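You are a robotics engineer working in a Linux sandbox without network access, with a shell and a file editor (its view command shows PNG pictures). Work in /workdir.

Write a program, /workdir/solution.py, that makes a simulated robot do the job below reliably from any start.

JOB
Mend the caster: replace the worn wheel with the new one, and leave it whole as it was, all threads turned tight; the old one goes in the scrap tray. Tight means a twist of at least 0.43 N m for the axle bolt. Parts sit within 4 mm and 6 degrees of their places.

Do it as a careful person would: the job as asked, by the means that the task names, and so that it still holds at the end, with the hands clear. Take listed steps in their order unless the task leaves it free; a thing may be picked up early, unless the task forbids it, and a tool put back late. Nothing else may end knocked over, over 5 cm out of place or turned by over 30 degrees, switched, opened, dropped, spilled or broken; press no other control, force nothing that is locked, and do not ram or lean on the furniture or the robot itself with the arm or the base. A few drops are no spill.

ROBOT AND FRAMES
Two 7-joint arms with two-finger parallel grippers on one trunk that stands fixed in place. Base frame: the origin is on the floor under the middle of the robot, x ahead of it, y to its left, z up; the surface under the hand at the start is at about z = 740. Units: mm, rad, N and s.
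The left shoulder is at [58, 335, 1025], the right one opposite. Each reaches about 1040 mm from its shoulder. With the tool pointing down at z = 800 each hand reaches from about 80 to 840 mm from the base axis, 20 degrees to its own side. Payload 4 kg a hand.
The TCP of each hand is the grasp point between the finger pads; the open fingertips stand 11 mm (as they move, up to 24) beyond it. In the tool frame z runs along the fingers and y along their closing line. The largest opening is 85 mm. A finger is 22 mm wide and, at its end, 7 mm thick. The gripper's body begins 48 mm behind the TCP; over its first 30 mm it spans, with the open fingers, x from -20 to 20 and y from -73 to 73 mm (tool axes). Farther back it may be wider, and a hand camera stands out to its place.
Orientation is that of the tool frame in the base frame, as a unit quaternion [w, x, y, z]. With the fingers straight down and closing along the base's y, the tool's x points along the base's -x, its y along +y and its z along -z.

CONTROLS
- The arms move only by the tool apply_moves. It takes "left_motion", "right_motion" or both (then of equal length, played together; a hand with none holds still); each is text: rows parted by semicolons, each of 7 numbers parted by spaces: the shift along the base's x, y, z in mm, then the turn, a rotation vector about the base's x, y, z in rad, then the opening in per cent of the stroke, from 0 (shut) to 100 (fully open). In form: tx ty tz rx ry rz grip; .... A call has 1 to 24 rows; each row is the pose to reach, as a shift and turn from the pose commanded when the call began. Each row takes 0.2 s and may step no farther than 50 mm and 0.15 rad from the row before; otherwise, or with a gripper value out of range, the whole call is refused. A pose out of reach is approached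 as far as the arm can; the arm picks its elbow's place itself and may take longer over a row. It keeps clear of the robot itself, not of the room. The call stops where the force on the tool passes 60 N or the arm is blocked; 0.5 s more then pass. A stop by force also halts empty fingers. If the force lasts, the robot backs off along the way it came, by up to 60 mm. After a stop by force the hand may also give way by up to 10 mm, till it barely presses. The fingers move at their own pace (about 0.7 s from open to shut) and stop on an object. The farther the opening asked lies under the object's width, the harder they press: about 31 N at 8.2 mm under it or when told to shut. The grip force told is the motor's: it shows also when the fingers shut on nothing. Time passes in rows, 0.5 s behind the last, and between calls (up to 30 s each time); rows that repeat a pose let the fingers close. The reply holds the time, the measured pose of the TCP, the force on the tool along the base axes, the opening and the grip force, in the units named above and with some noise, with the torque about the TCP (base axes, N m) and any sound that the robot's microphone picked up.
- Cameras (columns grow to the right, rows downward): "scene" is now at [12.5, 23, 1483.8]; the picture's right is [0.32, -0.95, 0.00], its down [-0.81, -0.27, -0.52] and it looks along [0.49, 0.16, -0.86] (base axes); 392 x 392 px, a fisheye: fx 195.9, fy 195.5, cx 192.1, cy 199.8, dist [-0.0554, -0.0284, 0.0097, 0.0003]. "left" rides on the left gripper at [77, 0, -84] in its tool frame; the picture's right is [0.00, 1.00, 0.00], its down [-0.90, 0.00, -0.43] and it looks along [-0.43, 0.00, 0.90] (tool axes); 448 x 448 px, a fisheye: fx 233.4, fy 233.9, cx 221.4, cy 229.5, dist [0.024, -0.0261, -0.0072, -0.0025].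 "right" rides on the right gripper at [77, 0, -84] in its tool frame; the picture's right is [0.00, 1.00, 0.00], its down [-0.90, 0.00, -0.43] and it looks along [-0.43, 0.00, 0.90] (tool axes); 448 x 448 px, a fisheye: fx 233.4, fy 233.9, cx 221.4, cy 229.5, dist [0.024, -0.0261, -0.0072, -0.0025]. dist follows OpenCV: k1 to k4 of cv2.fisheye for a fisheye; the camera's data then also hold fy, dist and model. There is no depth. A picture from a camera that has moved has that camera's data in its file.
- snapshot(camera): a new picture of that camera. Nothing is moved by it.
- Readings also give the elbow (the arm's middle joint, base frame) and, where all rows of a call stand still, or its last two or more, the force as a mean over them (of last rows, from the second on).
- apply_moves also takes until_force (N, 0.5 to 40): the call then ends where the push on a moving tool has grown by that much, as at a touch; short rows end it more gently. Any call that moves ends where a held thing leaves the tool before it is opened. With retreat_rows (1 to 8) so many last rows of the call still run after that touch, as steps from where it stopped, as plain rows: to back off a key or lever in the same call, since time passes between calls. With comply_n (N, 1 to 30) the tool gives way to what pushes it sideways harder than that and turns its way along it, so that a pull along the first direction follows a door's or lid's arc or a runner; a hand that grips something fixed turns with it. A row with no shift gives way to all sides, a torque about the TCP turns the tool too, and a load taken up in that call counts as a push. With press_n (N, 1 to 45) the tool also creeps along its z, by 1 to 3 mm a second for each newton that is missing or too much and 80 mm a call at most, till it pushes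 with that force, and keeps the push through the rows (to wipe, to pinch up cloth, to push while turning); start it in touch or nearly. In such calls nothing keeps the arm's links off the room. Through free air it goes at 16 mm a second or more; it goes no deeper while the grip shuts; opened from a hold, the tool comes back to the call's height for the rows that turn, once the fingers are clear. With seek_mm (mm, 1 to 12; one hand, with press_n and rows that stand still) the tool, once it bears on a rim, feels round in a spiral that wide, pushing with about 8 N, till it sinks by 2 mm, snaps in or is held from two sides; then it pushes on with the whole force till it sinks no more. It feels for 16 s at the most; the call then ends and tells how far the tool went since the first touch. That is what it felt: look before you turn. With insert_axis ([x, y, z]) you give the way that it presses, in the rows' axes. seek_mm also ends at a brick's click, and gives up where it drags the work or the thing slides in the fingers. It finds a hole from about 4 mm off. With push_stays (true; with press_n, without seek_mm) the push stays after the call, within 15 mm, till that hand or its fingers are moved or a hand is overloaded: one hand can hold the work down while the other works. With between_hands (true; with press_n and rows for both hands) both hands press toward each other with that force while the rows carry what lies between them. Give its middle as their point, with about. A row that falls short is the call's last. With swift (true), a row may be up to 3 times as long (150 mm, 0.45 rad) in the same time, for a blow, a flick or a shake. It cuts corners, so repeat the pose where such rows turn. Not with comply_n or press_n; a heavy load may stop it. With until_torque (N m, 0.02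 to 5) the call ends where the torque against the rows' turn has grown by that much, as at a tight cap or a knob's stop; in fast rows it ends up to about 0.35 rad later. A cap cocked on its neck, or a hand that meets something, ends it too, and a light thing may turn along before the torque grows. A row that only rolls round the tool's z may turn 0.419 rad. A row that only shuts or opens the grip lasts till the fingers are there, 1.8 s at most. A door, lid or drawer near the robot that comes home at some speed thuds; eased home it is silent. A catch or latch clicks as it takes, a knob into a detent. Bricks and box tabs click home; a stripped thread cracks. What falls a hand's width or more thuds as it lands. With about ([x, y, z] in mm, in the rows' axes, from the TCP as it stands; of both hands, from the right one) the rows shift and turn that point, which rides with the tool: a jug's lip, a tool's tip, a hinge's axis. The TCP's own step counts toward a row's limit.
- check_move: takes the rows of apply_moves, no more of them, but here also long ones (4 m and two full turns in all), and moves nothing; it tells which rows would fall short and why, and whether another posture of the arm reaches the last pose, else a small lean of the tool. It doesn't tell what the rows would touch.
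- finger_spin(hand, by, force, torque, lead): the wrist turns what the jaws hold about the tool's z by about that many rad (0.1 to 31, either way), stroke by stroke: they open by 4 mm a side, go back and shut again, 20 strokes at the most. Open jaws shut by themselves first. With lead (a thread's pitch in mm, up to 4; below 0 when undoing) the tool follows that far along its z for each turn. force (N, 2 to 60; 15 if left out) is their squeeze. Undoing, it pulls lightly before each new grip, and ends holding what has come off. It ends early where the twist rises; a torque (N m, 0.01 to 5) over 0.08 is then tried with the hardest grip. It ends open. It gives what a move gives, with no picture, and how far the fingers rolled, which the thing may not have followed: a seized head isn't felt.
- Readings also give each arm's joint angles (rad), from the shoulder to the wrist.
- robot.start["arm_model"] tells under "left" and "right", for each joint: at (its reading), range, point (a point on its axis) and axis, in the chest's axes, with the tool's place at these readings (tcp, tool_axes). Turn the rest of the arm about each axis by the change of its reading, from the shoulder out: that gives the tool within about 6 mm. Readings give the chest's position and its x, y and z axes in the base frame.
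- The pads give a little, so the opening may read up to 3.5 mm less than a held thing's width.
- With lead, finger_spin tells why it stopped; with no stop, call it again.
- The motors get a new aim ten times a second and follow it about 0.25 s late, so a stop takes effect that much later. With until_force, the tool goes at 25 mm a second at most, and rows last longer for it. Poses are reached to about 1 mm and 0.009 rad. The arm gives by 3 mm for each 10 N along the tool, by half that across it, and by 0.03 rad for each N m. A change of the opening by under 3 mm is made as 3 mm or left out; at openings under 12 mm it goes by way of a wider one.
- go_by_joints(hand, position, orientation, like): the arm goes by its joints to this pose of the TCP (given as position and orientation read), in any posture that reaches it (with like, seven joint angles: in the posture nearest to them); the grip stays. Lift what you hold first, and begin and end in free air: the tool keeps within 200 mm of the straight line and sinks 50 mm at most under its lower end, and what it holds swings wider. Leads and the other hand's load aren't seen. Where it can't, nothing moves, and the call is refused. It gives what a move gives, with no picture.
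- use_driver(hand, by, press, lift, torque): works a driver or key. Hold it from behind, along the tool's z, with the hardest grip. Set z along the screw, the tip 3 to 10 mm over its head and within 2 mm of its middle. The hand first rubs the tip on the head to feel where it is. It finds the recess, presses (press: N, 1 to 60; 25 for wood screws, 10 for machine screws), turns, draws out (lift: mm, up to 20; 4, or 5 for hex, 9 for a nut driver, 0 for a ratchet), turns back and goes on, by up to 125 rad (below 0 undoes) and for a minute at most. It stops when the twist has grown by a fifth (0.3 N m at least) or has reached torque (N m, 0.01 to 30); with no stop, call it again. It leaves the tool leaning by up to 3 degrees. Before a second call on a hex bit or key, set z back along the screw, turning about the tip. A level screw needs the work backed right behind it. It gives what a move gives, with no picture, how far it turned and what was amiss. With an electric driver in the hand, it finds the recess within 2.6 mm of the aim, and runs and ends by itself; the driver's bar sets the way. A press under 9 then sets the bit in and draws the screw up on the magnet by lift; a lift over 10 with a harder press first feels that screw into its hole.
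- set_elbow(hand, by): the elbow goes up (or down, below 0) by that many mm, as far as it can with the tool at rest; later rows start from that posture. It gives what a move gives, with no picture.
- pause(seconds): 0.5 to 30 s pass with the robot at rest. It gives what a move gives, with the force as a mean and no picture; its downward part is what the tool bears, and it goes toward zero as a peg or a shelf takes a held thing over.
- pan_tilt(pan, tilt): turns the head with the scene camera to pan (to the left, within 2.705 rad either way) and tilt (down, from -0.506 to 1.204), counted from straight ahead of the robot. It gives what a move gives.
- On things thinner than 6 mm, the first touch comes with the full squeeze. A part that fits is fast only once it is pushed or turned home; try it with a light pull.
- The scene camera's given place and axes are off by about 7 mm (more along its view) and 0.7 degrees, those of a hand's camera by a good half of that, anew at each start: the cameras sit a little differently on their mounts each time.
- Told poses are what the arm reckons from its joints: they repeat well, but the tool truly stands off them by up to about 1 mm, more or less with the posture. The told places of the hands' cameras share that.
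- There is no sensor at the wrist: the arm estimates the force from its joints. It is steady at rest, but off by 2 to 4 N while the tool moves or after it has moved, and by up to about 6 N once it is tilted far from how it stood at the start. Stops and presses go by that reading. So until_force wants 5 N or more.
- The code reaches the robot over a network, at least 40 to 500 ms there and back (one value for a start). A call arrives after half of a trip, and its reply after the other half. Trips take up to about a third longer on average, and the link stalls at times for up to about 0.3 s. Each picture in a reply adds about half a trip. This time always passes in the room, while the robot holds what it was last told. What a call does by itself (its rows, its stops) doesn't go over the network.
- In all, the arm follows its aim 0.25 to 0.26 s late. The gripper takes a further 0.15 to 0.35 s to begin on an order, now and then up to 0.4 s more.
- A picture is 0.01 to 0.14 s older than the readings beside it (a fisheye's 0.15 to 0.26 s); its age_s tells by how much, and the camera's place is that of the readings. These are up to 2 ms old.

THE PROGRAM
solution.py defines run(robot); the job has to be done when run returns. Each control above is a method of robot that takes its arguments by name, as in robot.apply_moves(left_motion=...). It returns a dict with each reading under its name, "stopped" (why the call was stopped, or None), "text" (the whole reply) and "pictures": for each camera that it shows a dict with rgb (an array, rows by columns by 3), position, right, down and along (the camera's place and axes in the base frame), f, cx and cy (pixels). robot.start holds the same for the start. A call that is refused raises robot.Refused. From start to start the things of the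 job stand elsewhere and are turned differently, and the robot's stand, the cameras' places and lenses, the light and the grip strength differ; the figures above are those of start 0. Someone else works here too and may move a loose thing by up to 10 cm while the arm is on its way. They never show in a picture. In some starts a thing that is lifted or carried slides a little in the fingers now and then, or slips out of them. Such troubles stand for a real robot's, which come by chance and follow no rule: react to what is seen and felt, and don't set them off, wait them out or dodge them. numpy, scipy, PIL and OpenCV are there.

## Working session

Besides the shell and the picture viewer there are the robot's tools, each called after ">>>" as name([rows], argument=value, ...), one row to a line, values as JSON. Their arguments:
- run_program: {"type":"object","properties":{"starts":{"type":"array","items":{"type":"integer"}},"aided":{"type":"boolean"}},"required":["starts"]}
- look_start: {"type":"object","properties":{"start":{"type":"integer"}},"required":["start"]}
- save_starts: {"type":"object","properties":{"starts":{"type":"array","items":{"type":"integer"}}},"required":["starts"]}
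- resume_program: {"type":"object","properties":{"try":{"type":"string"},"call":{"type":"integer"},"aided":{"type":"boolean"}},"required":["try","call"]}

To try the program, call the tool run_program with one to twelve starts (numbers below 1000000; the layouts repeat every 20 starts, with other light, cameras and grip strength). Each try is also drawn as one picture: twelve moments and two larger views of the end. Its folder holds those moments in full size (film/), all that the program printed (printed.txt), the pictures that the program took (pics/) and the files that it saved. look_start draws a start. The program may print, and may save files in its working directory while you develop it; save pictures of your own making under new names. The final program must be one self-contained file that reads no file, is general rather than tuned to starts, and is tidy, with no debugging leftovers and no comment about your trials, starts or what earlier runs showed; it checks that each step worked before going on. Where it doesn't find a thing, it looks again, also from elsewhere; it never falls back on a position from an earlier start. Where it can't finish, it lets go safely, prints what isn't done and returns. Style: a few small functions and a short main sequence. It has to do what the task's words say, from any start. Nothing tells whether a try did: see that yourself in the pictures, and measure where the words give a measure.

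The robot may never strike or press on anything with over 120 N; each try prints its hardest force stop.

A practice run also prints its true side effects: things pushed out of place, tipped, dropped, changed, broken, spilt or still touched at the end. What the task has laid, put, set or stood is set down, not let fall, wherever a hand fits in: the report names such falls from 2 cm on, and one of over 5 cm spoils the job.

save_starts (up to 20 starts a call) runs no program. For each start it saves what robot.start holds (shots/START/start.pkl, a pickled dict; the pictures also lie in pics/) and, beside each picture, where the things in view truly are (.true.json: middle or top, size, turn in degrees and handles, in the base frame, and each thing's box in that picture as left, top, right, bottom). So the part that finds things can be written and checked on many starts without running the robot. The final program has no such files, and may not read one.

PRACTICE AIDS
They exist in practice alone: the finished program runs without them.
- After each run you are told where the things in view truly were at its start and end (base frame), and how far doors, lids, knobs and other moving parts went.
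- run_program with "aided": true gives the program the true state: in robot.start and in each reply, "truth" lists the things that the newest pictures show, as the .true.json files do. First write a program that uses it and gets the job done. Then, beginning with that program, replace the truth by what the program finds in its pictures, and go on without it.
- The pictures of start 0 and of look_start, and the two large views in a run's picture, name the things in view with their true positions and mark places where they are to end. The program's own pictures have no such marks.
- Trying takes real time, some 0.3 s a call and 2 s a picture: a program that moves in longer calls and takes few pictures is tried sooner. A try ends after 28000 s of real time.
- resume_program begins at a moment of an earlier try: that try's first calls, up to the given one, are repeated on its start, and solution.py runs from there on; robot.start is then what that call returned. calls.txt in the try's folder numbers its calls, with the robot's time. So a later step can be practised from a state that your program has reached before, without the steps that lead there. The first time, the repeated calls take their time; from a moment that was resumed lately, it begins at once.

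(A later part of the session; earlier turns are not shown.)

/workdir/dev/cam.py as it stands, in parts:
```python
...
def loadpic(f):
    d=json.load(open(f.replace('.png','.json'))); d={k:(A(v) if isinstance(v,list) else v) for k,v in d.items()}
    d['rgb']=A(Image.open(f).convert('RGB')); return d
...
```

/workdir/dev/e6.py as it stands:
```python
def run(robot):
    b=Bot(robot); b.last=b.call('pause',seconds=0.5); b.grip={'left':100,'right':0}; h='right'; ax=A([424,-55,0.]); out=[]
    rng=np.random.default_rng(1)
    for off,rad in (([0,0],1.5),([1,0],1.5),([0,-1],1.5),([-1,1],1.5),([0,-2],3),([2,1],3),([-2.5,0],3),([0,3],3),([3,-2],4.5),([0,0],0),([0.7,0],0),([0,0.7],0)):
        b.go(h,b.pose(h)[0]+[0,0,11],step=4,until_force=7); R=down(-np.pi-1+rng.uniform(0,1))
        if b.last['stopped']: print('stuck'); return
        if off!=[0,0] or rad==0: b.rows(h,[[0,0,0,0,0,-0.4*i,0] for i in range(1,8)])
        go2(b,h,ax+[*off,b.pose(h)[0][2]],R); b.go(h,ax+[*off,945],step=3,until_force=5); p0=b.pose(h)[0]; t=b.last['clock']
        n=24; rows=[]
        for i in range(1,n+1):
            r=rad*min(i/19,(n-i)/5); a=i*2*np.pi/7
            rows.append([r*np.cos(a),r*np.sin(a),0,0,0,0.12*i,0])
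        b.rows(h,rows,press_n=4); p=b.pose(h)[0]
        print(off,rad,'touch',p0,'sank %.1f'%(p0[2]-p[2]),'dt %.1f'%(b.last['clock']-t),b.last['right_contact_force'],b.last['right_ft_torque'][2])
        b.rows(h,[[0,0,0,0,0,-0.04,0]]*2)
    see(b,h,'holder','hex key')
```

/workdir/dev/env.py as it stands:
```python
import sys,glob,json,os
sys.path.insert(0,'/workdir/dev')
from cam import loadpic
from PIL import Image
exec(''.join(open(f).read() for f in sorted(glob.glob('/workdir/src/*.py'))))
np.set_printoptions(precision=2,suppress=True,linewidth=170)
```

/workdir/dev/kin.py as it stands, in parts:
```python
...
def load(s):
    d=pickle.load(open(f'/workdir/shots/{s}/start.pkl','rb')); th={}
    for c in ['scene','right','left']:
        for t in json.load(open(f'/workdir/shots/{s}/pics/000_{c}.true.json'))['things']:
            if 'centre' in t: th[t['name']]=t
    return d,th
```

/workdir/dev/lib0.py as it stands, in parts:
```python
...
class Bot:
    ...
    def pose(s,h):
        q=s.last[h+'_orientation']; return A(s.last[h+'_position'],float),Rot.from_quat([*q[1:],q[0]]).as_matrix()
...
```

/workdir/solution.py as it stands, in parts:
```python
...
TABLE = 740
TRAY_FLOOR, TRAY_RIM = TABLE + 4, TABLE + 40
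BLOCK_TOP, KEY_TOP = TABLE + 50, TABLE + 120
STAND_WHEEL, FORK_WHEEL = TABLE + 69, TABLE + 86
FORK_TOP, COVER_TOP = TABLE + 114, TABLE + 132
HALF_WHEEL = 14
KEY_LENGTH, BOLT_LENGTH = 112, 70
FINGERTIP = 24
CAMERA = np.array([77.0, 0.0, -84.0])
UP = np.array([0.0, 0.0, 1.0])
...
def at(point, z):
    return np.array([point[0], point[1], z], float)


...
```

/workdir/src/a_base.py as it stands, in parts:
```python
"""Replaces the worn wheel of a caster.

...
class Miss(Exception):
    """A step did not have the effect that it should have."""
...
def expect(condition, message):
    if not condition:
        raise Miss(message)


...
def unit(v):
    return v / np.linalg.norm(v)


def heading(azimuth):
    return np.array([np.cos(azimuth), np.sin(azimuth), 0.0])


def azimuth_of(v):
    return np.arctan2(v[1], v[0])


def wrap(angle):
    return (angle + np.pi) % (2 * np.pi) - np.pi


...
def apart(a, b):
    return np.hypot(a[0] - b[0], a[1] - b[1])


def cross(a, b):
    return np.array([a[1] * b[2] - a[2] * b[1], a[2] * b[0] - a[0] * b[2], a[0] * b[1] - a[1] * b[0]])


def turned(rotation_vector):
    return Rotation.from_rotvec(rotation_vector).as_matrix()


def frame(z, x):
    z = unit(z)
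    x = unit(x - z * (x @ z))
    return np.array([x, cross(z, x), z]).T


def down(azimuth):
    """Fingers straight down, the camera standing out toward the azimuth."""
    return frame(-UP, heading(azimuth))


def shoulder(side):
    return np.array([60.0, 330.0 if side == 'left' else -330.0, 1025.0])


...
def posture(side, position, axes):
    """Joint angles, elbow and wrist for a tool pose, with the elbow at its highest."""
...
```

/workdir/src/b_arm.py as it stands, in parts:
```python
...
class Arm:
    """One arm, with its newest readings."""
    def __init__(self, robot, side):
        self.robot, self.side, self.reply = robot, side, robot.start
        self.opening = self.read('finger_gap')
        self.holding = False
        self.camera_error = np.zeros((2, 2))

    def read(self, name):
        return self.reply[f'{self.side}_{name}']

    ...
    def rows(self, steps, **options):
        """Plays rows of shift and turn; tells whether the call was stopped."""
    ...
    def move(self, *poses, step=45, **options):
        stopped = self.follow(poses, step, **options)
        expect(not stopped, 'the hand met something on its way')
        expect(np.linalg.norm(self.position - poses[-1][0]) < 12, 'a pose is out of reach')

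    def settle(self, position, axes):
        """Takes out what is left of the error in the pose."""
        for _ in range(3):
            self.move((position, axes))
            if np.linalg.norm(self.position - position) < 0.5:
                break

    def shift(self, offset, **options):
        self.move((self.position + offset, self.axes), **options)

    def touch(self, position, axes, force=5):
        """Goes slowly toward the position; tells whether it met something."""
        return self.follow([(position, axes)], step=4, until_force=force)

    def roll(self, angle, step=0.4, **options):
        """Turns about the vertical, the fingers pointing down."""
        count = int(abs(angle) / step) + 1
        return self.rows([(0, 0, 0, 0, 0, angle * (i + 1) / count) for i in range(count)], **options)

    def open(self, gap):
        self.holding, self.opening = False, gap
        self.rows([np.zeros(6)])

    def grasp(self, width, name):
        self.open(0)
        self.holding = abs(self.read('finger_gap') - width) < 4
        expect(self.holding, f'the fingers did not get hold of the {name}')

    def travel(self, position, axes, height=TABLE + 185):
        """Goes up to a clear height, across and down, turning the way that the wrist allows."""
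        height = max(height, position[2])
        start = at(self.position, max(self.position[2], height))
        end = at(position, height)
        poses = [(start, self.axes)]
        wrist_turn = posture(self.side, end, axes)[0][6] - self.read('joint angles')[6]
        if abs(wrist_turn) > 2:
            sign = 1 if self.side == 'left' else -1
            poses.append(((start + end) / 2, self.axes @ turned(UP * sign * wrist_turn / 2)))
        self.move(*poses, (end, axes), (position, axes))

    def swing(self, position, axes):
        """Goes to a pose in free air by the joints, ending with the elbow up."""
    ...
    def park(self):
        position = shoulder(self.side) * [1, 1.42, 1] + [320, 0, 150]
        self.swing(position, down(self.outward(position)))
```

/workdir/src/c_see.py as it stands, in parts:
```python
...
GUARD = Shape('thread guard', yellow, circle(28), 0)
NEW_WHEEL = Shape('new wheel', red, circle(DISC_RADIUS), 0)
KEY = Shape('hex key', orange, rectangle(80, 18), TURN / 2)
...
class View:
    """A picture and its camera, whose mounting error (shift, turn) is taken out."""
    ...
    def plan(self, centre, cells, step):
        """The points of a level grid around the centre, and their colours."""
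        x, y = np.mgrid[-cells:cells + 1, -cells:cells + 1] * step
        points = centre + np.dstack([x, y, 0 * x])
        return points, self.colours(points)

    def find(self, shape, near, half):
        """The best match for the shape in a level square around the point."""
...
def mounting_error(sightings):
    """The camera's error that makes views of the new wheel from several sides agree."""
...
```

```bash
cd /workdir && python - <<'E'
s=open('src/b_arm.py').read()
s=s.replace("self.camera_error = np.zeros((2, 2))","self.camera_error = np.zeros(6)")
s=s.replace('''        count = int(abs(angle) / step) + 1
        return self.rows([(0, 0, 0, 0, 0, angle * (i + 1) / count) for i in range(count)], **options)
''','''        calls = int(abs(angle) / step / 23) + 1
        count = int(abs(angle) / step / calls) + 1
        steps = [(0, 0, 0, 0, 0, turn) for turn in np.linspace(0, angle / calls, count + 1)[1:]]
        return any(self.rows(steps, **options) for _ in range(calls))
''')
s=s.replace('''        self.swing(position, down(self.outward(position)))
''','''        self.swing(position, down(self.outward(position)))

    def look(self, point, distance, azimuth=None):
        """Takes a picture from straight above the point, or from as near to that as the arm reaches."""
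        axes = down(self.outward(point) if azimuth is None else azimuth)
        position = point + UP * distance - axes @ CAMERA
        while np.linalg.norm(position + UP * 310 - shoulder(self.side)) > 725:
            position -= heading(self.outward(position)) * 5
        self.travel(position, axes)
        self.reply = self.robot.pause(seconds=0.5)
        return View(self.robot.snapshot(camera=self.side)['pictures'][self.side], self.camera_error)

    def pick(self, position, axes, width, name, lift):
        """Takes a thing from above and draws it out of its seat."""
        self.open(width + 18)
        self.travel(position - 35 * axes[:, 2], axes)
        self.settle(position - 35 * axes[:, 2], axes)
        expect(not self.touch(position, axes, 8), f'the fingers met something above the {name}')
        self.grasp(width, name)
        return not self.touch(position - lift * axes[:, 2], axes, 10)

    def insert(self, place, axes, rim, seat):
        """Lowers the held thing into a hole, feeling for it if need be; rim and seat are heights of the tool."""
        self.travel(at(place, rim + 18), axes)
        self.settle(at(place, rim + 18), axes)
        self.touch(at(place, seat - 2), axes)
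        if self.position[2] > (seat + 3 * rim) / 4:
            self.rows([np.zeros(6)] * 3, press_n=6, seek_mm=4)
        expect(self.position[2] < (seat + 3 * rim) / 4, 'it does not go into its hole')

    def release(self):
        self.open(self.read('finger_gap') + 16)
        self.shift(-50 * self.axes[:, 2])
''')
open('src/b_arm.py','w').write(s)
E
cat > src/d_rim.py <<'E'
# ---------------------------------------------------------------- carrying a wheel by its rim

# The hand as balls (x, y, z, radius in the tool frame), and how far the joints turn.
HAND = np.array([(x, sign * y, z, r) for sign in (-1, 1)
                 for x, y, z, r in [(0, 22, -5, 11), (0, 34, -35, 14), (0, 50, -60, 18), (0, 50, -85, 18), (60, 27, -168, 22)]]
                + [(0, 0, -z, 46) for z in range(110, 290, 35)] + [(0, 0, -310, 55), (80, 0, -88, 24), (62, 0, -120, 18)])
JOINT_RANGE = np.array([9, 2.2, 9, 2.53, 3.05, 2.04, 3.05])


def rim_pose(station, azimuth, flip):
    """The tool's pose for a wheel's centre, the hand's pitch and its distance from the grip."""
    centre, pitch, back = station
    axes = frame(-heading(azimuth) * np.cos(pitch) - UP * np.sin(pitch), flip * cross(UP, heading(azimuth)))
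    return centre - (56 + back) * axes[:, 2], axes


def strain(side, pose, obstacles):
    """Grows steeply as the arm nears its limits or the hand an upright cylinder (x, y, radius, top)."""
    joints, _, wrist = posture(side, *pose)
    span = np.linalg.norm(wrist - shoulder(side))
    balls = (pose[0] + HAND[:, :3] @ pose[1].T)[:, None]
    beside = np.linalg.norm(balls[..., :2] - obstacles[:, :2], axis=2) - obstacles[:, 2]
    above = balls[..., 2] - obstacles[:, 3]
    gaps = (np.hypot(beside.clip(0), above.clip(0)) - HAND[:, 3:]).min(0)
    margins = np.r_[gaps, 100 * (JOINT_RANGE - abs(joints)), 725 - span]
    return np.exp(-margins.clip(-200) / 12).sum()


class Carry:
    """The easiest way for an arm to take a wheel through some stations, over a middle one, and on through others."""

    def __init__(self, arm, first, last, obstacles):
        middle = [tuple(a + (b - a) * t for a, b in zip(first[-1], last[0])) for t in (1 / 3, 2 / 3)]
        azimuths = np.radians(np.arange(70, 311, 5))
        i, j = np.indices((len(azimuths), len(azimuths)))
        self.arm, self.cost = arm, np.inf
        for flip in (-1, 1):
            start, one, two, end = (
                np.array([sum(strain(arm.side, rim_pose(s, a, flip), obstacles) for s in group) for a in azimuths])
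                for group in (first, middle[:1], middle[1:], last))
            costs = start[i] + one[(2 * i + j + 1) // 3] + two[(i + 2 * j + 1) // 3] + end[j] + 0.002 * abs(i - j)
            if costs.min() < self.cost:
                self.cost, self.flip = costs.min(), flip
                self.start, self.end = azimuths[i.flat[costs.argmin()]], azimuths[j.flat[costs.argmin()]]
        self.first = [rim_pose(s, self.start, self.flip) for s in first]
        self.middle = [rim_pose(s, a, self.flip) for s, a in zip(middle, np.linspace(self.start, self.end, 4)[1:])]
        self.last = [rim_pose(s, self.end, self.flip) for s in last]

    def take(self, name):
        """Comes down in front of the wheel and grips its rim."""
        above, before, grip = self.first[:3]
        self.arm.open(46)
        self.arm.swing(*above)
        self.arm.move(before, step=30)
        self.arm.settle(*before)
        expect(not self.arm.touch(*grip, 8), f'the fingers met something before the {name}')
        self.arm.grasp(2 * HALF_WHEEL - 1, name)


E
cat > src/e_job.py <<'E'
# ---------------------------------------------------------------- the job

VANTAGES = [(480, -120, 0.0), (600, -380, 0.0), (560, 130, 0.6), (420, -330, -1.2), (420, 60, 1.6)]
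BENCH = np.array([500.0, -80.0, TABLE])
HEIGHTS = {LEG.name: FORK_TOP, NEW_WHEEL.name: STAND_WHEEL + HALF_WHEEL, KEY.name: KEY_TOP, TRAY.name: TRAY_RIM}
PITCH, STROKE = 1.25, TURN * 5 / 6


class Job:
    """The steps of the repair. Each of them may be begun again after a miss."""

    def __init__(self, robot):
        self.left, self.hand = Arm(robot, 'left'), Arm(robot, 'right')
        self.places = {}
        self.key_hole = None
        self.bolt_rise = 0.0

    # ------------------------------------------------------------ finding things

    def guesses(self, shape, height):
        """Where the thing was last seen, then where it shows from other sides."""
        if shape.name in self.places:
            yield at(self.places[shape.name], height)
        for x, y, azimuth in VANTAGES:
            seen = self.hand.look(np.array([x, y, TABLE]), 490, azimuth).find(shape, at(BENCH, height), 480)
            if seen.match > 0.5:
                yield seen.centre

    def locate(self, shape, height=None, distance=170, reach=110):
        """Measures a thing from straight above."""
        for guess in self.guesses(shape, height or HEIGHTS[shape.name]):
            for _ in range(3):
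                seen = self.hand.look(guess, distance).find(shape, guess, reach)
                if seen.match < 0.45:
                    break
                if apart(seen.centre, guess) < 12 and seen.share > 0.55:
                    self.places[shape.name] = seen.centre
                    return seen
                guess = seen.centre
        raise Miss(f'the {shape.name} is not to be seen')

    def survey(self):
        self.left.park()
        x, y, azimuth = VANTAGES[0]
        self.overview = self.hand.look(np.array([x, y, TABLE]), 490, azimuth)
        for shape in (LEG, NEW_WHEEL, KEY, TRAY):
            seen = self.overview.find(shape, at(BENCH, HEIGHTS[shape.name]), 480)
            if seen.match > 0.5:
                self.places[shape.name] = seen.centre

    def calibrate(self):
        centre = self.locate(NEW_WHEEL).centre
        views = [self.hand.look(centre, distance, self.hand.outward(centre) + turn)
                 for distance, turn in ((170, -1.5), (260, -1.5), (260, 1.5), (170, 1.5))]
        self.hand.camera_error = mounting_error([(view, view.find(NEW_WHEEL, centre, 30)) for view in views])

    def free_spot(self):
        """A bare place on the bench, well away from everything, for the cover to wait."""
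        if KEY.name not in self.places:
            self.locate(KEY)
        points, hsv = self.overview.plan(BENCH, 120, 4)
        room = 4 * cv2.distanceTransform(np.uint8(cv2.blur(wood(hsv), (3, 3)) > 0.3), cv2.DIST_L2, 5)
        room = np.minimum(room, np.linalg.norm(points - at(self.places[KEY.name], TABLE), axis=2) - 70)
        wish = at((self.places[LEG.name] + self.places[KEY.name]) / 2, TABLE)
        worth = np.minimum(room, 100) - 0.15 * np.linalg.norm(points - wish, axis=2)
        return points.reshape(-1, 3)[worth.argmax()]

    def obstacles(self, caster):
        """What a level hand has to keep clear of, as upright cylinders."""
        def beside(x, y, radius, top):
            return (*(caster.centre + turned(UP * caster.yaw) @ (x, y, 0))[:2], radius, top)

        x, y, _ = caster.centre
        room = [(0, 0, 3000, TABLE - 5), (0, 0, 60, 2000), (60, 330, 60, 1000), (60, -330, 60, 1000),
                (x, y + 1750, 1000, 2000), (x, y - 1750, 1000, 2000), (x + 700, y, 450, 1010)]
        return room + [beside(-110, 0, 55, FORK_TOP + 6), beside(-30, 45, 5, FORK_TOP), beside(-30, -45, 5, FORK_TOP),
                       (*self.places[KEY.name][:2], 60, KEY_TOP), (*self.places[TRAY.name][:2], 100, TRAY_RIM),
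                       (*self.places[COVER.name][:2], 15, TABLE + 18)]

    # ------------------------------------------------------------ the cover

    def take_cover_off(self):
        hand = self.hand
        if not hand.holding:
            self.places[COVER.name] = self.locate(LEG).centre
            self.spot = self.free_spot()
            cover = self.locate(COVER, COVER_TOP, reach=20).centre
            if not hand.pick(cover + UP * 8, down(hand.outward(cover)), 25, 'cover', 15):
                hand.shift(UP * 15, step=3)
        axes = down(hand.outward(self.spot))
        hand.travel(at(self.spot, TABLE + 50), axes)
        expect(hand.touch(at(self.spot, TABLE + 20), axes), 'the cover did not meet the bench')
        hand.release()
        self.places[COVER.name] = self.spot

    def put_cover_on(self):
        hand = self.hand
        if not hand.holding:
            cover = self.locate(COVER, TABLE + 18, 220).centre
            hand.pick(cover + UP * 8, down(hand.outward(cover)), 25, 'cover', 5)
        axle = self.locate(LEG).centre
        axes = down(hand.outward(axle))
        hand.travel(at(axle, COVER_TOP + 32), axes)
        hand.settle(at(axle, COVER_TOP + 32), axes)
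        hand.touch(at(axle, COVER_TOP + 6), axes)
        hand.rows([np.zeros(6)] * 3, press_n=8, seek_mm=2)
        hand.release()

    def press_cover(self):
        hand = self.hand
        cover = self.locate(COVER, COVER_TOP, reach=110).centre
        axes = down(hand.outward(cover))
        hand.open(0)
        hand.travel(cover + UP * (FINGERTIP + 12), axes)
        hand.touch(cover + UP * (FINGERTIP - 5), axes)
        hand.rows([np.zeros(6)] * 6, press_n=35)
        hand.shift(UP * 20)
        hand.touch(cover + UP * (FINGERTIP - 5), axes)
        height = hand.position[2] - FINGERTIP - COVER_TOP
        hand.shift(UP * 40)
        expect(abs(height + 1) < 2.5, 'the cover does not sit down on the fork')

    # ------------------------------------------------------------ the key

    def take_key(self):
        """Grips the handle by its sides, in line with the shaft however that leans in its hole."""
        key = self.locate(KEY)
        leans = self.key_hole is not None and apart(key.centre, self.key_hole) < 8
        shaft = unit(at(self.key_hole, BLOCK_TOP - 21) - key.centre) if leans else -UP
        outward = self.hand.outward(key.centre)
        self.key_azimuth = outward + wrap(2 * (key.yaw - outward)) / 2
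        self.places[EMPTY_BLOCK.name] = key.centre
        self.hand.pick(key.centre + 13 * shaft, frame(shaft, heading(self.key_azimuth)), 18, 'key', 50)
        self.hand.shift(UP * (KEY_TOP + 150 - self.hand.position[2]))

    def return_key(self):
        self.key_hole = self.locate(EMPTY_BLOCK, BLOCK_TOP, 300).centre
        self.hand.insert(self.key_hole, down(self.key_azimuth), BLOCK_TOP + KEY_LENGTH - 13, KEY_TOP - 13)
        self.hand.release()
        self.places[KEY.name] = self.key_hole

    def aim_key(self):
        """Brings the key over the bolt; gives the tool's place when the key's tip rests on the bolt's head."""
        hand = self.hand
        if not hand.holding:
            self.take_key()
        caster = self.locate(LEG, distance=240)
        beside = at(caster.centre - 18 * heading(caster.yaw), FORK_TOP + KEY_LENGTH - 13)
        hand.travel(beside + UP * 30, hand.axes)
        expect(hand.touch(beside - UP * 6, hand.axes), 'the key did not meet the fork')
        head = at(caster.centre, hand.position[2] + 8 + self.bolt_rise)
        hand.move((at(hand.position, head[2] + 8), hand.axes), (head + UP * 8, hand.axes))
        return head

    def stroke(self, head, way, step):
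        """Sets the key in the socket and turns as far as the wrist goes; tells whether a twist stopped it."""
        hand, guard = self.hand, {'until_torque': 0.25} if way < 0 else {}
        hand.roll(-way * STROKE / 2 - hand.read('joint angles')[6])
        hand.settle(head + UP * 6, down(azimuth_of(hand.axes[:, 0])))
        hand.touch(head - UP * 7, hand.axes)
        self.idle_twist, angle = hand.read('ft_torque')[2], STROKE
        stopped = False
        if hand.position[2] > head[2] - 3:
            radii = self.search_radius * np.minimum(np.arange(1, 25) / 19, np.arange(23, -1, -1) / 5)
            stopped = hand.rows([(*r * heading(i * TURN / 7), 0, 0, way * 0.12 * (i + 1)) for i, r in enumerate(radii)],
                                press_n=4, **guard)
            angle -= 24 * 0.12
        if hand.position[2] > head[2] - 3:
            self.search_radius = min(self.search_radius + 1.25, 4.5)
            raise Miss('the key did not find the socket')
        stopped = stopped or hand.roll(way * angle, step, **guard)
        rise = np.clip(self.bolt_rise + way * angle / TURN * PITCH, 0, 4 * PITCH)
        head[2] = hand.position[2] + 5 + rise - self.bolt_rise
        self.bolt_rise, self.turns = rise, self.turns + angle / TURN
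        return stopped

    def draw_key(self, way):
        """Takes the twist off the key, which would hold it in the socket, and lifts it out."""
        clear = self.hand.position + UP * 12
        for _ in range(4):
            self.hand.roll(-way * 0.05)
            if not self.hand.touch(clear, self.hand.axes, 7):
                return
        raise Miss('the key sticks in the socket')

    def undo_bolt(self):
        head = self.aim_key()
        while self.turns < 4.2:
            self.stroke(head, 1, 0.35)
            self.draw_key(1)
        self.hand.shift(UP * 35)

    def tighten_bolt(self):
        head = self.aim_key()
        twist = 0
        while twist < 0.66:
            expect(self.turns < 9, 'the bolt does not get tight')
            if self.stroke(head, -1, 0.15):
                for _ in range(14):
                    twist = self.hand.read('ft_torque')[2] - self.idle_twist
                    if twist >= 0.66:
                        break
                    self.hand.roll(-0.04)
                self.hand.roll(0.05)
            self.draw_key(-1)
        self.bolt_rise = 0.0
        self.hand.shift(UP * 35)

    def begin_turning(self):
        self.turns, self.search_radius = 0, 2.0

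    # ------------------------------------------------------------ the bolt

    def find_bolt_hole(self):
        self.places[BOLT_HOLE.name] = self.locate(KEY).centre
        self.locate(BOLT_HOLE, BLOCK_TOP, 220, 80)

    def park_bolt(self):
        hand = self.hand
        if not hand.holding:
            axle = self.locate(LEG).centre
            free = hand.pick(axle + UP * 25.5, down(hand.outward(axle)), 13, 'bolt', 20)
            expect(free, 'the bolt does not come out')
            hand.shift(UP * 65, step=20)
        hole = self.locate(BOLT_HOLE, BLOCK_TOP, 260).centre
        hand.insert(hole, down(hand.outward(hole)), BLOCK_TOP + 82, BLOCK_TOP + 40)
        self.bolt_top = hand.position[2] - 12
        hand.release()

    def put_bolt_in(self):
        hand = self.hand
        if not hand.holding:
            hole = self.places[BOLT_HOLE.name]
            hand.look(hole, 220)
            hand.pick(at(hole, self.bolt_top + 7), down(hand.outward(hole)), 13, 'bolt', 45)
            hand.shift(UP * (FORK_TOP + 110 - hand.position[2]))
        axle = self.locate(LEG, distance=200).centre
        hand.insert(axle, down(hand.outward(axle)), FORK_TOP + 77, FORK_TOP + 27)
        hand.release()

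    # ------------------------------------------------------------ the wheels

    def best_carry(self, first, last, obstacles, crowding):
        """Plans for both arms; the left one leaves the right free to look, but must not be in its way."""
        plans = [Carry(self.left, first, last, np.array(obstacles + crowding)),
                 Carry(self.hand, first, last, np.array(obstacles))]
        plans[1].cost += 1
        return min(plans, key=lambda plan: plan.cost)

    def pull_worn_wheel(self):
        tray = at(self.locate(TRAY, distance=280).centre, TRAY_FLOOR + 43)
        wheel = self.locate(NEW_WHEEL).centre
        caster = self.locate(LEG)
        axle = at(caster.centre, FORK_WHEEL)
        pulled = axle + 85 * heading(caster.yaw)
        first = [(axle + UP * 150, 0, 40), (axle, 0, 40), (axle, 0, 0), (pulled, 0, 0), (pulled + UP * 110, 0.1, 0)]
        last = [(tray + UP * 130, 0.7, 0), (tray, 0.7, 8), (tray + UP * 60, 0.7, 70)]
        self.carry = self.best_carry(first, last, self.obstacles(caster) + [(*wheel[:2], 50, wheel[2])],
                                     [(*wheel[:2], 70, 2000)])
        self.hand.park()
        self.carry.take('worn wheel')
        expect(not self.carry.arm.touch(*self.carry.first[3], 10), 'the worn wheel sticks in the fork')
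        self.places[GUARD.name] = at(pulled, FORK_WHEEL + HALF_WHEEL + 8)

    def scrap_worn_wheel(self):
        carry, arm = self.carry, self.carry.arm
        above, (position, axes), away = carry.last
        if arm is self.left:
            self.hand.park()
        arm.move(carry.first[-1], *carry.middle, above, (position + UP * 30, axes), step=35)
        expect(arm.touch(position - UP * 20, axes), 'the worn wheel did not meet the tray')
        arm.open(85)
        arm.move((arm.position - 60 * axes[:, 2], axes), away, step=20)
        arm.shift(UP * 70)
        arm.park()
        if arm is self.hand:
            self.places[GUARD.name] = at(self.places[TRAY.name], TRAY_FLOOR + 2 * HALF_WHEEL + 8)

    def move_guard(self):
        hand = self.hand
        if not hand.holding:
            guard = self.locate(GUARD, self.places[GUARD.name][2], 210, 60).centre
            azimuth = self.carry.start + np.pi if self.left.holding else hand.outward(guard)
            hand.pick(guard + UP * 13, down(azimuth), 56, 'guard', 24)
            hand.shift(UP * (FORK_TOP + 100 - hand.position[2]))
        hub = self.locate(NEW_WHEEL, distance=215).centre
        hand.insert(hub, down(hand.outward(hub)), hub[2] + 41, hub[2] + 21)
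        hand.release()

    def change_over(self):
        """The left hand holds the worn wheel while its guard is taken; the right one first has to lay it down."""
        steps = [self.move_guard, self.scrap_worn_wheel]
        for step in steps if self.carry.arm is self.left else steps[::-1]:
            self.attempt(step)

    def fit_new_wheel(self):
        if not self.carry.arm.holding:
            caster = self.locate(LEG)
            self.places[GUARD.name] = self.places[NEW_WHEEL.name]
            wheel = at(self.locate(GUARD, STAND_WHEEL + HALF_WHEEL + 8).centre, STAND_WHEEL)
            self.front, axle = heading(caster.yaw), at(caster.centre, FORK_WHEEL - 0.4)
            before = axle + 100 * self.front
            first = [(wheel + UP * 160, 0.1, 40), (wheel, 0.1, 40), (wheel, 0.1, 0), (wheel + UP * 110, 0.1, 0)]
            last = [(before + UP * 95, 0.04, 0), (before, 0.04, 0), (axle, 0.04, 0), (axle, 0.04, 40), (axle + UP * 150, 0.04, 40)]
            self.carry = self.best_carry(first, last, self.obstacles(caster) + [(*wheel[:2], 12, wheel[2] - 8)], [])
            self.hand.park()
            self.carry.take('new wheel')
            self.carry.arm.shift(UP * 20, step=6)
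            self.carry.arm.move(self.carry.first[-1], *self.carry.middle, self.carry.last[0], step=35)
        arm, (home, axes) = self.carry.arm, self.carry.last[2]
        arm.move((home + 100 * self.front + UP * 4, axes), step=30)
        arm.touch(home + 68 * self.front + UP * 4, axes, 8)
        for rise in (0, -1.3, 1.3, -2.6, 2.6):
            arm.settle(home + 66 * self.front + UP * rise, axes)
            arm.touch(home - 4 * self.front + UP * rise, axes, 6)
            if apart(arm.position, home) < 22:
                break
        expect(apart(arm.position, home) < 22, 'the new wheel does not go into the fork')
        arm.shift(self.front)
        arm.open(46)
        arm.move(self.carry.last[3], step=12)
        arm.move(self.carry.last[4], step=30)
        arm.park()

    def centre_new_wheel(self):
        """Nudges the wheel, by its guard, till its bore lies under the hole in the fork."""
        hand = self.hand
        for _ in range(4):
            caster = self.locate(LEG)
            guard = hand.look(caster.centre, 170).find(GUARD, caster.centre - UP * 6, 25)
            expect(guard.match > 0.25, 'the guard is not in the fork')
            offset = at(guard.centre - caster.centre, 0)
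            if np.linalg.norm(offset) < 0.9:
                return
            outward, front = hand.outward(caster.centre), heading(caster.yaw)
            grip = caster.centre + front * (offset @ front) + UP * 7.5
            axes = down(outward + wrap(2 * (caster.yaw - outward)) / 2)
            hand.pick(grip, axes, 56, 'guard', 0)
            hand.touch(at(caster.centre, grip[2]), axes, 8)
            hand.release()
        raise Miss('the new wheel is not centred in the fork')

    # ------------------------------------------------------------ trying again

    def attempt(self, step):
        for tries_left in reversed(range(4)):
            try:
                return step()
            except Miss as miss:
                print(f'{step.__name__}: {miss}')
                if not tries_left:
                    raise
                self.hand.shift(UP * 30)

    def clear_away(self):
        self.hand.park()


def run(robot):
    job = Job(robot)
    for step in (job.survey, job.calibrate, job.take_cover_off, job.begin_turning, job.undo_bolt, job.return_key,
                 job.find_bolt_hole, job.park_bolt, job.pull_worn_wheel, job.change_over, job.fit_new_wheel,
                 job.centre_new_wheel, job.put_bolt_in, job.begin_turning, job.tighten_bolt, job.return_key,
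                 job.put_cover_on, job.press_cover, job.clear_away):
        job.attempt(step)
E
cat > /tmp/p.py <<'E'
exec(open('dev/env.py').read())
from kin import load
import time
class A_: 
    def __init__(s,side): s.side=side
for s in range(20):
    d,th=load(s); j=Job.__new__(Job); j.left,j.hand=A_('left'),A_('right')
    if 'hex key' not in th: th['hex key']={'centre':[700,-400,804]}
    P=lambda n,z:at(th[n]['centre'],z)
    caster=Sighting(P('worn wheel',854),np.radians(th['caster holder']['yaw']+270),0,0,0)
    j.places={LEG.name:caster.centre,KEY.name:P('hex key',860),TRAY.name:P('scrap tray',780)}
    j.overview=View(loadpic(f'shots/{s}/pics/000_right.png'),np.zeros(6)); j.places[COVER.name]=j.free_spot()
    wheel=P('new wheel',823); tray=P('scrap tray',787); axle=at(caster.centre,826); pulled=axle+85*heading(caster.yaw)
    first = [(axle + UP * 150, 0, 40), (axle, 0, 40), (axle, 0, 0), (pulled, 0, 0), (pulled + UP * 110, 0.1, 0)]
    last = [(tray + UP * 130, 0.7, 0), (tray, 0.7, 8), (tray + UP * 60, 0.7, 70)]
    o=j.obstacles(caster)+[(*wheel[:2],50,823)]; t=time.time()
    out='%2d spot %s tray %d|'%(s,j.places[COVER.name][:2],apart(tray,shoulder('right')))
    f=lambda c:' %s %6.1f %3d>%3d %+d'%(c.arm.side[0],c.cost,np.degrees(c.start),np.degrees(c.end),c.flip)
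    out+=f(Carry(j.left,first,last,np.array(o+[(*wheel[:2],70,2000)])))+f(Carry(j.hand,first,last,np.array(o)))
    wheel=at(wheel,809); before=axle+100*heading(caster.yaw)
    first = [(wheel + UP * 160, 0.1, 40), (wheel, 0.1, 40), (wheel, 0.1, 0), (wheel + UP * 110, 0.1, 0)]
    last = [(before + UP * 95, 0.04, 0), (before, 0.04, 0), (axle, 0.04, 0), (axle, 0.04, 40), (axle + UP * 150, 0.04, 40)]
    o=np.array(j.obstacles(caster)+[(*wheel[:2],12,801)])
    print(out,'|',f(Carry(j.left,first,last,o)),f(Carry(j.hand,first,last,o)),'%.1fs'%(time.time()-t))
E
python /tmp/p.py
```

```text
 0 spot [384. -88.] tray 771| l    1.3 220>250 -1 r    1.0 170>205 -1 |  l    1.6 175>220 -1  r    3.1 115>170 +1 0.4s
 1 spot [ 356. -160.] tray 729| l    2.0 210>250 +1 r    1.6 155>200 -1 |  l    4.2 180>210 +1  r    5.4 145>150 +1 0.4s
 2 spot [ 432. -384.] tray 718| l    1.0 195>235 -1 r    1.3 145>185 -1 |  l    1.2 170>195 +1  r    1.9 135>145 +1 0.4s
 3 spot [ 692. -244.] tray 788| l    0.8 205>239 -1 r    0.7 170>185 -1 |  l    1.0 175>210 -1  r    1.0 140>170 +1 0.4s
 4 spot [ 428. -160.] tray 703| l   11.2  70> 85 +1 r    1.7 160>195 -1 |  l    2.3 190>210 -1  r    3.6 130>160 -1 0.4s
 5 spot [ 676. -260.] tray 714| l    0.7 185>225 -1 r    0.8 150>170 -1 |  l    0.9 155>185 +1  r    1.0 125>145 +1 0.4s
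 6 spot [ 668. -296.] tray 750| l    1.2 205>235 -1 r    0.9 160>185 -1 |  l    1.5 165>210 +1  r    1.2 135>160 +1 0.4s
 7 spot [ 528. -160.] tray 788| l    0.8 205>245 -1 r    0.7 170>185 -1 |  l    1.0 190>210 +1  r    1.7 135>170 +1 0.4s
 8 spot [ 524. -172.] tray 788| l    1.0 205>235 -1 r    1.0 155>195 -1 |  l    1.5 190>205 +1  r    1.5 239>270 -1 0.4s
 9 spot [ 436. -212.] tray 688| l    1.0 205>245 -1 r    1.1 155>190 -1 |  l    1.4 170>205 +1  r    1.4 145>155 +1 0.4s
10 spot [472. -84.] tray 798| l    1.0 220>250 -1 r    0.8 175>200 -1 |  l    1.6 195>220 -1  r    1.2 145>175 +1 0.5s
11 spot [444. -44.] tray 828| l    0.9 205>245 -1 r    0.7 175>200 -1 |  l    1.1 180>210 -1  r    1.1 150>175 -1 0.4s
12 spot [ 564. -268.] tray 648| l    1.5 200>239 -1 r    1.1 150>180 -1 |  l    2.0 160>200 -1  r    1.7 119>150 +1 0.4s
13 spot [ 664. -352.] tray 643| l    1.0 180>225 +1 r    0.9 140>165 -1 |  l    1.2 150>185 +1  r    1.2 119>140 +1 0.4s
14 spot [ 432. -244.] tray 688| l    1.0 190>239 -1 r    1.2 145>180 -1 |  l    2.2 140>190 +1  r    1.5 125>140 +1 0.4s
15 spot [ 524. -268.] tray 648| l    7.5  70> 80 -1 r    1.1 150>180 -1 |  l    3.2 180>195 -1  r    1.8 125>150 +1 0.4s
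16 spot [ 396. -208.] tray 660| l    1.1 200>245 -1 r    1.3 150>190 +1 |  l    1.9 165>200 +1  r    1.8 125>150 +1 0.4s
17 spot [ 580. -184.] tray 688| l    2.2 210>239 -1 r    1.5 165>190 -1 |  l    3.0 165>215 -1  r    2.0 119>165 +1 0.4s
18 spot [ 616. -256.] tray 750| l    0.7 185>220 +1 r    0.7 155>170 -1 |  l    0.9 160>185 +1  r    1.0 150>150 +1 0.4s
19 spot [ 392. -340.] tray 703| l    2.2 210>250 +1 r    2.2 155>200 -1 |  l    2.6 175>210 +1  r    4.7 130>155 -1 0.4s
```

```bash
cd /workdir && cat > dev/wrap.py <<'E'


# ---- development log
import traceback as _tb
_LOG=open('log.txt','w'); _T={}; _ST={'clock':0,'n':0}
def _l(*a): print(*a,file=_LOG,flush=True)
def _f(v,n=1): return '['+' '.join('%.*f'%(n,x) for x in v)+']'
class _Robot:
    def __init__(s,r): s.r=r; s.start=r.start; s.Refused=r.Refused
    def __getattr__(s,name):
        def call(**k):
            x=getattr(s.r,name)(**k); _ST['clock']=x.get('clock',_ST['clock']); _ST['n']+=1
            if name=='snapshot':
                for t in x.get('truth',[]):
                    if 'centre' in t: _T[t['name']]=t
                _l('  #%d snap'%_ST['n'],'; '.join('%s %s y%.0f t%.0f'%(t['name'][-9:],_f(t['centre'],0),t['yaw'],t['tilt']) for t in x.get('truth',[]) if 'centre' in t and t['name'] not in('leaflet','wheel stand','scrap tray')))
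            elif name!='pause':
                h=k.get('hand') or ('left' if 'left_motion' in k else 'right')
                o={a:b for a,b in k.items() if a not in('left_motion','right_motion','hand','position','orientation','like')}
                _l('  #%d %.0f %s %s %s F%s tz%.2f gap%.1f q7 %.2f %s %s'%(_ST['n'],x['clock'],h[0],name if name!='apply_moves' else '',_f(x[h+'_position']),_f(x[h+'_contact_force'],0),x[h+'_ft_torque'][2],x[h+'_finger_gap'],x[h+'_joint angles'][6],o or '',(x['stopped'] or '')[:90]),
                   ' '.join('%s=%s'%(a,b) for a,b in x.items() if 'sound' in a or 'heard' in a))
            return x
        return call
_attempt=Job.attempt
def _att(self,step,*a):
    _l('== %s %.0f'%(step.__name__,_ST['clock'])); return _attempt(self,step,*a)
Job.attempt=_att
_find=View.find
def _fi(self,shape,*a,**k):
    s=_find(self,shape,*a,**k); _l('    see %s %s y%.0f g%.1f m%.2f s%.2f'%(shape.name,_f(s.centre),np.degrees(s.yaw),s.growth,s.match,s.share)); return s
View.find=_fi
_print=print
def print(*a,**k):
    if 'file' not in k: _print('!!',*a,file=_LOG,flush=True); a=('t%.0f'%_ST['clock'],*a)
    _print(*a,**k)
_run=run
def run(robot):
    try: _run(_Robot(robot))
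    except Exception: print(_tb.format_exc()[-500:])
    print('end')
E
cat > mk.sh <<'E'
cd /workdir; cat src/*.py > solution.py; [ "$1" = final ] || cat dev/wrap.py >> solution.py; python -m pyflakes solution.py 2>/dev/null; python -c "import ast;ast.parse(open('solution.py').read())"; wc -l solution.py
E
sh mk.sh
```

```text
845 solution.py
```

>>> run_program(starts=[2], aided=true)

```text
start 2: the program ran to its end; ended at 793 s after 478 calls; force stops 0; side effects: none; picture: runs/032_start2/film.png
truly, at the start (base frame, mm): caster holder middle [478.0, -44.0, 799.0], turned -78.0 degrees; new wheel middle [470.0, -224.0, 809.0], turned -114.0 degrees; thread guard middle [424.0, -55.0, 834.0], turned -78.0 degrees; bolt cover middle [424.0, -55.0, 863.0], turned -78.0 degrees; worn wheel middle [424.0, -55.0, 826.0], turned -78.0 degrees; scrap tray top [510.0, 230.0, 744.0], turned -90.0 degrees; wheel stand middle [470.0, -224.0, 770.0], turned -114.0 degrees; scrap tray middle [510.0, 230.0, 760.0], turned -90.0 degrees; hex key middle [603.0, -390.0, 804.0], turned -87.0 degrees
truly, at the end (base frame, mm): caster holder middle [478.0, -45.0, 799.0], turned -78.0 degrees; new wheel middle [425.0, -56.0, 826.0], turned -89.0 degrees; thread guard middle [424.0, -56.0, 834.0], turned -54.0 degrees; bolt cover middle [424.0, -56.0, 863.0], turned -79.0 degrees; worn wheel middle [493.0, 205.0, 758.0], turned -37.0 degrees; scrap tray top [510.0, 230.0, 744.0], turned -90.0 degrees; wheel stand middle [470.0, -224.0, 770.0], turned -114.0 degrees; leaflet middle [731.0, 1.0, 873.0], turned -91.0 degrees; scrap tray middle [510.0, 230.0, 760.0], turned -90.0 degrees; hex key middle [602.0, -388.0, 804.0], turned -87.0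 degrees; tool block middle [623.0, -379.0, 765.0], turned -87.0 degrees
t762 press_cover: a pose is out of reach
t773 press_cover: a pose is out of reach
t783 press_cover: a pose is out of reach
t793 press_cover: a pose is out of reach
t793 ~~~~^^^^^^^^^
  File "solution.py", line 170, in shift
    self.move((self.position + offset, self.axes), **options)
    ~~~~~~~~~^^^^^^^^^^^^^^^^^^^^^^^^^^^^^^^^^^^^^^^^^^^^^^^^
  File "solution.py", line 160, in move
    expect(np.linalg.norm(self.position - poses[-1][0]) < 12, 'a pose is out of reach')
    ~~~~~~^^^^^^^^^^^^^^^^^^^^^^^^^^^^^^^^^^^^^^^^^^^^^^^^^^^^^^^^^^^^^^^^^^^^^^^^^^^^^
  File "solution.py", line 37, in expect
    raise Miss(message)
<run_path>.Miss: a pose is out of reach

t793 end
```

```bash
cd /workdir && cat > dev/lg.sh <<'E'
# lg.sh run step [n]: compact log of one step
awk -v s="== $2" '/^==/{on=(index($0,s)==1)} on' runs/$1/log.txt | grep -v "^  #[0-9]* [0-9]* [rl]  \[.*[0-9] *$" | sed -e "s/'//g" -e 's/stopped in row/row/' -e 's/ (right hand)//' -e 's/ (left hand)//' -e 's/until_force/uf/' -e 's/: the force on the tool.*/ force/' | cut -c1-${3:-150}
E
grep "^==" runs/032_start2/log.txt | tr '\n' ' '; echo; sh dev/lg.sh 032_start2 take_cover 130| tail -6; sh dev/lg.sh 032_start2 undo_bolt 130 | tail -22;  awk '/^== tighten/,/^== return/' runs/032_start2/log.txt | tail -22 | cut -c1-150; awk '/^== put_cover/,/^!!/' runs/032_start2/log.txt | tail -16 | cut -c1-170
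```

```text
== survey 0 == calibrate 16 == take_cover_off 37 == begin_turning 64 == undo_bolt 64 == return_key 251 == find_bolt_hole 271 == park_bolt 281 == pull_worn_wheel 310 == change_over 351 == move_guard 351 == scrap_worn_wheel 380 == fit_new_wheel 404 == centre_new_wheel 453 == put_bolt_in 460 == begin_turning 490 == tighten_bolt 490 == return_key 691 == put_cover_on 707 == press_cover 742 
    see caster [424.2 -55.7 854.0] y191 g0.8 m0.89 s1.00
  #26 snap er holder [478 -44 799] y-78 t0; new wheel [470 -224 809] y-114 t0; ead guard [424 -55 834] y-78 t0; olt cover [424 -55
    see bolt cover [423.6 -56.4 872.0] y0 g-0.5 m1.00 s1.00
  #31 51 r  [424.1 -56.8 879.6] F[1 0 -1] tz0.27 gap43.2 q7 0.08 {uf: 8}  
  #33 54 r  [423.9 -57.2 880.9] F[-2 -2 -1] tz0.22 gap24.8 q7 0.07 {uf: 10} row 3 force
  #36 62 r  [423.6 -384.1 766.4] F[-1 -0 -1] tz0.12 gap24.8 q7 0.38 {uf: 5} row 8 force
  #73 120 r  [424.3 -56.9 959.8] F[1 0 -1] tz0.18 gap17.6 q7 -1.26 {uf: 5} row 4 force
  #74 126 r  [424.0 -56.4 956.7] F[-0 -1 4] tz0.29 gap17.6 q7 1.13 {press_n: 4}  
  #77 130 r  [423.5 -57.1 965.2] F[-0 -0 -4] tz-0.07 gap17.6 q7 2.59 {uf: 7}  
  #81 138 r  [423.5 -57.0 962.0] F[-0 -1 -1] tz-0.01 gap17.6 q7 -1.31 {uf: 5} row 4 force
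  #82 144 r  [423.6 -56.3 957.5] F[1 -0 2] tz-0.08 gap17.6 q7 1.08 {press_n: 4}  
  #85 148 r  [423.7 -56.9 967.6] F[0 1 -3] tz-0.04 gap17.6 q7 2.53 {uf: 7}  
  #90 157 r  [424.5 -56.9 961.4] F[1 0 -0] tz0.07 gap17.6 q7 -1.30 {uf: 5} row 4 force
  #91 162 r  [424.2 -56.2 958.2] F[0 1 4] tz-0.12 gap17.6 q7 1.09 {press_n: 4}  
  #94 167 r  [423.7 -57.0 967.4] F[-1 -0 -3] tz0.05 gap17.6 q7 2.54 {uf: 7}  
  #99 175 r  [424.3 -57.1 962.4] F[-0 -1 1] tz0.08 gap17.6 q7 -1.22 {uf: 5} row 4 force
  #100 181 r  [424.0 -56.3 959.1] F[1 -1 2] tz-0.04 gap17.6 q7 1.18 {press_n: 4}  
  #103 185 r  [423.9 -56.8 968.9] F[-1 -1 -4] tz-0.02 gap17.6 q7 2.63 {uf: 7}  
  #106 193 r  [424.5 -56.9 959.9] F[0 1 1] tz0.12 gap17.6 q7 -1.31 {uf: 5}  
  #109 199 r  [424.2 -56.5 970.3] F[-2 1 -2] tz0.00 gap17.6 q7 2.23 {uf: 7}  
  #112 206 r  [423.2 -56.9 965.4] F[-0 0 -1] tz0.12 gap17.6 q7 -1.00 {uf: 5} row 4 force
  #113 211 r  [423.9 -56.4 960.2] F[-0 -0 3] tz0.04 gap17.6 q7 1.38 {press_n: 4}  
  #116 216 r  [423.9 -56.5 969.8] F[-1 -0 -2] tz0.06 gap17.6 q7 2.84 {uf: 7}  
  #121 225 r  [424.0 -56.8 960.5] F[-2 -0 -0] tz0.16 gap17.6 q7 -1.29 {uf: 5} row 4 force
  #124 232 r  [424.0 -57.2 972.8] F[-1 -1 -3] tz-0.09 gap17.6 q7 2.34 {uf: 7}  
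  #129 240 r  [424.3 -56.7 965.2] F[-2 1 -1] tz0.09 gap17.6 q7 -1.04 {uf: 5} row 4 force
  #130 246 r  [424.2 -56.3 960.0] F[-2 0 4] tz0.06 gap17.6 q7 1.34 {press_n: 4}  
  #133 250 r  [424.0 -56.7 969.4] F[-1 0 -3] tz0.08 gap17.6 q7 2.80 {uf: 7}  
  #385 669 r  [423.8 -56.3 967.4] F[-1 -0 -2] tz0.15 gap17.6 q7 1.86   
  #386 670 r  [423.0 -57.5 966.8] F[0 -0 -0] tz0.13 gap17.6 q7 1.86   
  #387 670 r  [423.9 -56.2 967.7] F[-1 -1 -2] tz0.15 gap17.6 q7 1.86   
  #388 671 r  [424.1 -57.1 966.7] F[-1 -0 -2] tz0.10 gap17.6 q7 1.86   
  #389 673 r  [423.5 -56.9 956.8] F[-1 -0 -0] tz0.05 gap17.6 q7 1.85 {'until_force': 5} stopped in row 4 (right hand): the force on the tool changed b
  #390 677 r  [423.1 -56.6 956.9] F[-2 1 -2] tz-0.07 gap17.6 q7 -0.39 {'until_torque': 0.25}  
  #391 679 r  [423.8 -56.4 956.5] F[-2 0 -2] tz-0.17 gap17.6 q7 -0.96 {'until_torque': 0.25} stopped in row 7 (right hand): the torque grew by the amo
  #392 680 r  [423.7 -56.4 956.4] F[-1 1 -2] tz-0.16 gap17.6 q7 -0.99   
  #393 681 r  [424.0 -56.4 956.3] F[0 0 -5] tz0.21 gap17.6 q7 -1.02   
  #394 682 r  [424.2 -56.2 956.5] F[1 -0 -4] tz0.44 gap17.6 q7 -1.04   
  #395 682 r  [423.6 -56.5 956.5] F[0 1 -5] tz0.49 gap17.6 q7 -1.08   
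  #396 683 r  [424.0 -56.5 956.5] F[1 -1 -7] tz0.57 gap17.6 q7 -1.11   
  #397 684 r  [423.8 -56.7 956.6] F[-1 0 -4] tz0.57 gap18.0 q7 -1.14   
  #398 685 r  [424.1 -56.6 956.4] F[0 -0 -4] tz0.59 gap18.0 q7 -1.17   
  #399 686 r  [423.7 -56.4 956.4] F[0 1 -4] tz0.61 gap18.0 q7 -1.21   
  #400 686 r  [424.1 -56.6 956.4] F[1 0 -3] tz0.57 gap18.0 q7 -1.24   
  #401 687 r  [424.1 -56.6 956.4] F[3 1 -5] tz0.94 gap18.0 q7 -1.26   
  #402 688 r  [424.2 -56.4 956.5] F[-1 1 -1] tz0.20 gap18.0 q7 -1.25   
  #403 689 r  [423.7 -56.4 956.5] F[-0 0 -2] tz-0.09 gap18.0 q7 -1.22   
  #404 690 r  [423.8 -56.4 968.9] F[-1 0 -2] tz-0.12 gap17.6 q7 -1.21 {'until_force': 7}  
  #405 691 r  [423.8 -56.4 1004.2] F[-0 0 -2] tz-0.01 gap17.6 q7 -1.18   
== return_key 691
== press_cover 742
  #438 745 r  [348.0 -372.6 957.8] F[0 -1 -1] tz-0.10 gap41.2 q7 -0.11   
  #440 snap er holder [478 -45 799] y-78 t0; new wheel [425 -56 826] y-89 t0; ead guard [424 -56 834] y-54 t0; olt cover [424 -56 864] y-79 t0; orn wheel [493 205 758] y-
    see bolt cover [337.0 -290.4 872.0] y-0 g-0.3 m0.02 s0.04
  #441 750 r  [402.9 -120.5 1147.3] F[-2 -0 -4] tz-0.06 gap41.2 q7 -0.82   
  #443 snap er holder [478 -45 799] y-78 t0; new wheel [425 -56 826] y-89 t0; ead guard [424 -56 834] y-54 t0; olt cover [424 -56 864] y-79 t0; orn wheel [493 205 758] y-
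    see bolt cover [423.9 -56.8 872.0] y0 g-0.1 m0.98 s0.97
  #444 753 r  [362.3 -102.7 957.0] F[-0 1 -2] tz-0.05 gap41.2 q7 -0.50   
  #446 snap er holder [478 -45 799] y-78 t0; new wheel [425 -56 826] y-89 t0; ead guard [424 -56 834] y-54 t0; olt cover [424 -56 864] y-79 t0; orn wheel [493 205 758] y-
    see bolt cover [422.9 -56.8 872.0] y0 g-0.4 m1.00 s1.00
  #447 756 r  [362.4 -102.8 957.1] F[-0 1 -2] tz-0.07 gap0.0 q7 -0.50   
  #448 757 r  [423.0 -56.8 907.8] F[1 0 -1] tz0.07 gap0.0 q7 -0.56   
  #449 759 r  [423.3 -57.0 895.8] F[-1 -0 0] tz0.06 gap0.0 q7 -0.57 {'until_force': 5} stopped in row 5 (right hand): the force on the tool changed by as much as was aske
  #450 761 r  [423.3 -57.1 894.5] F[-7 -6 35] tz0.07 gap0.0 q7 -0.58 {'press_n': 35}  heard=snap
  #451 762 r  [423.0 -57.4 897.5] F[-0 1 0] tz-0.10 gap0.0 q7 -0.56   
!! press_cover: a pose is out of reach
```

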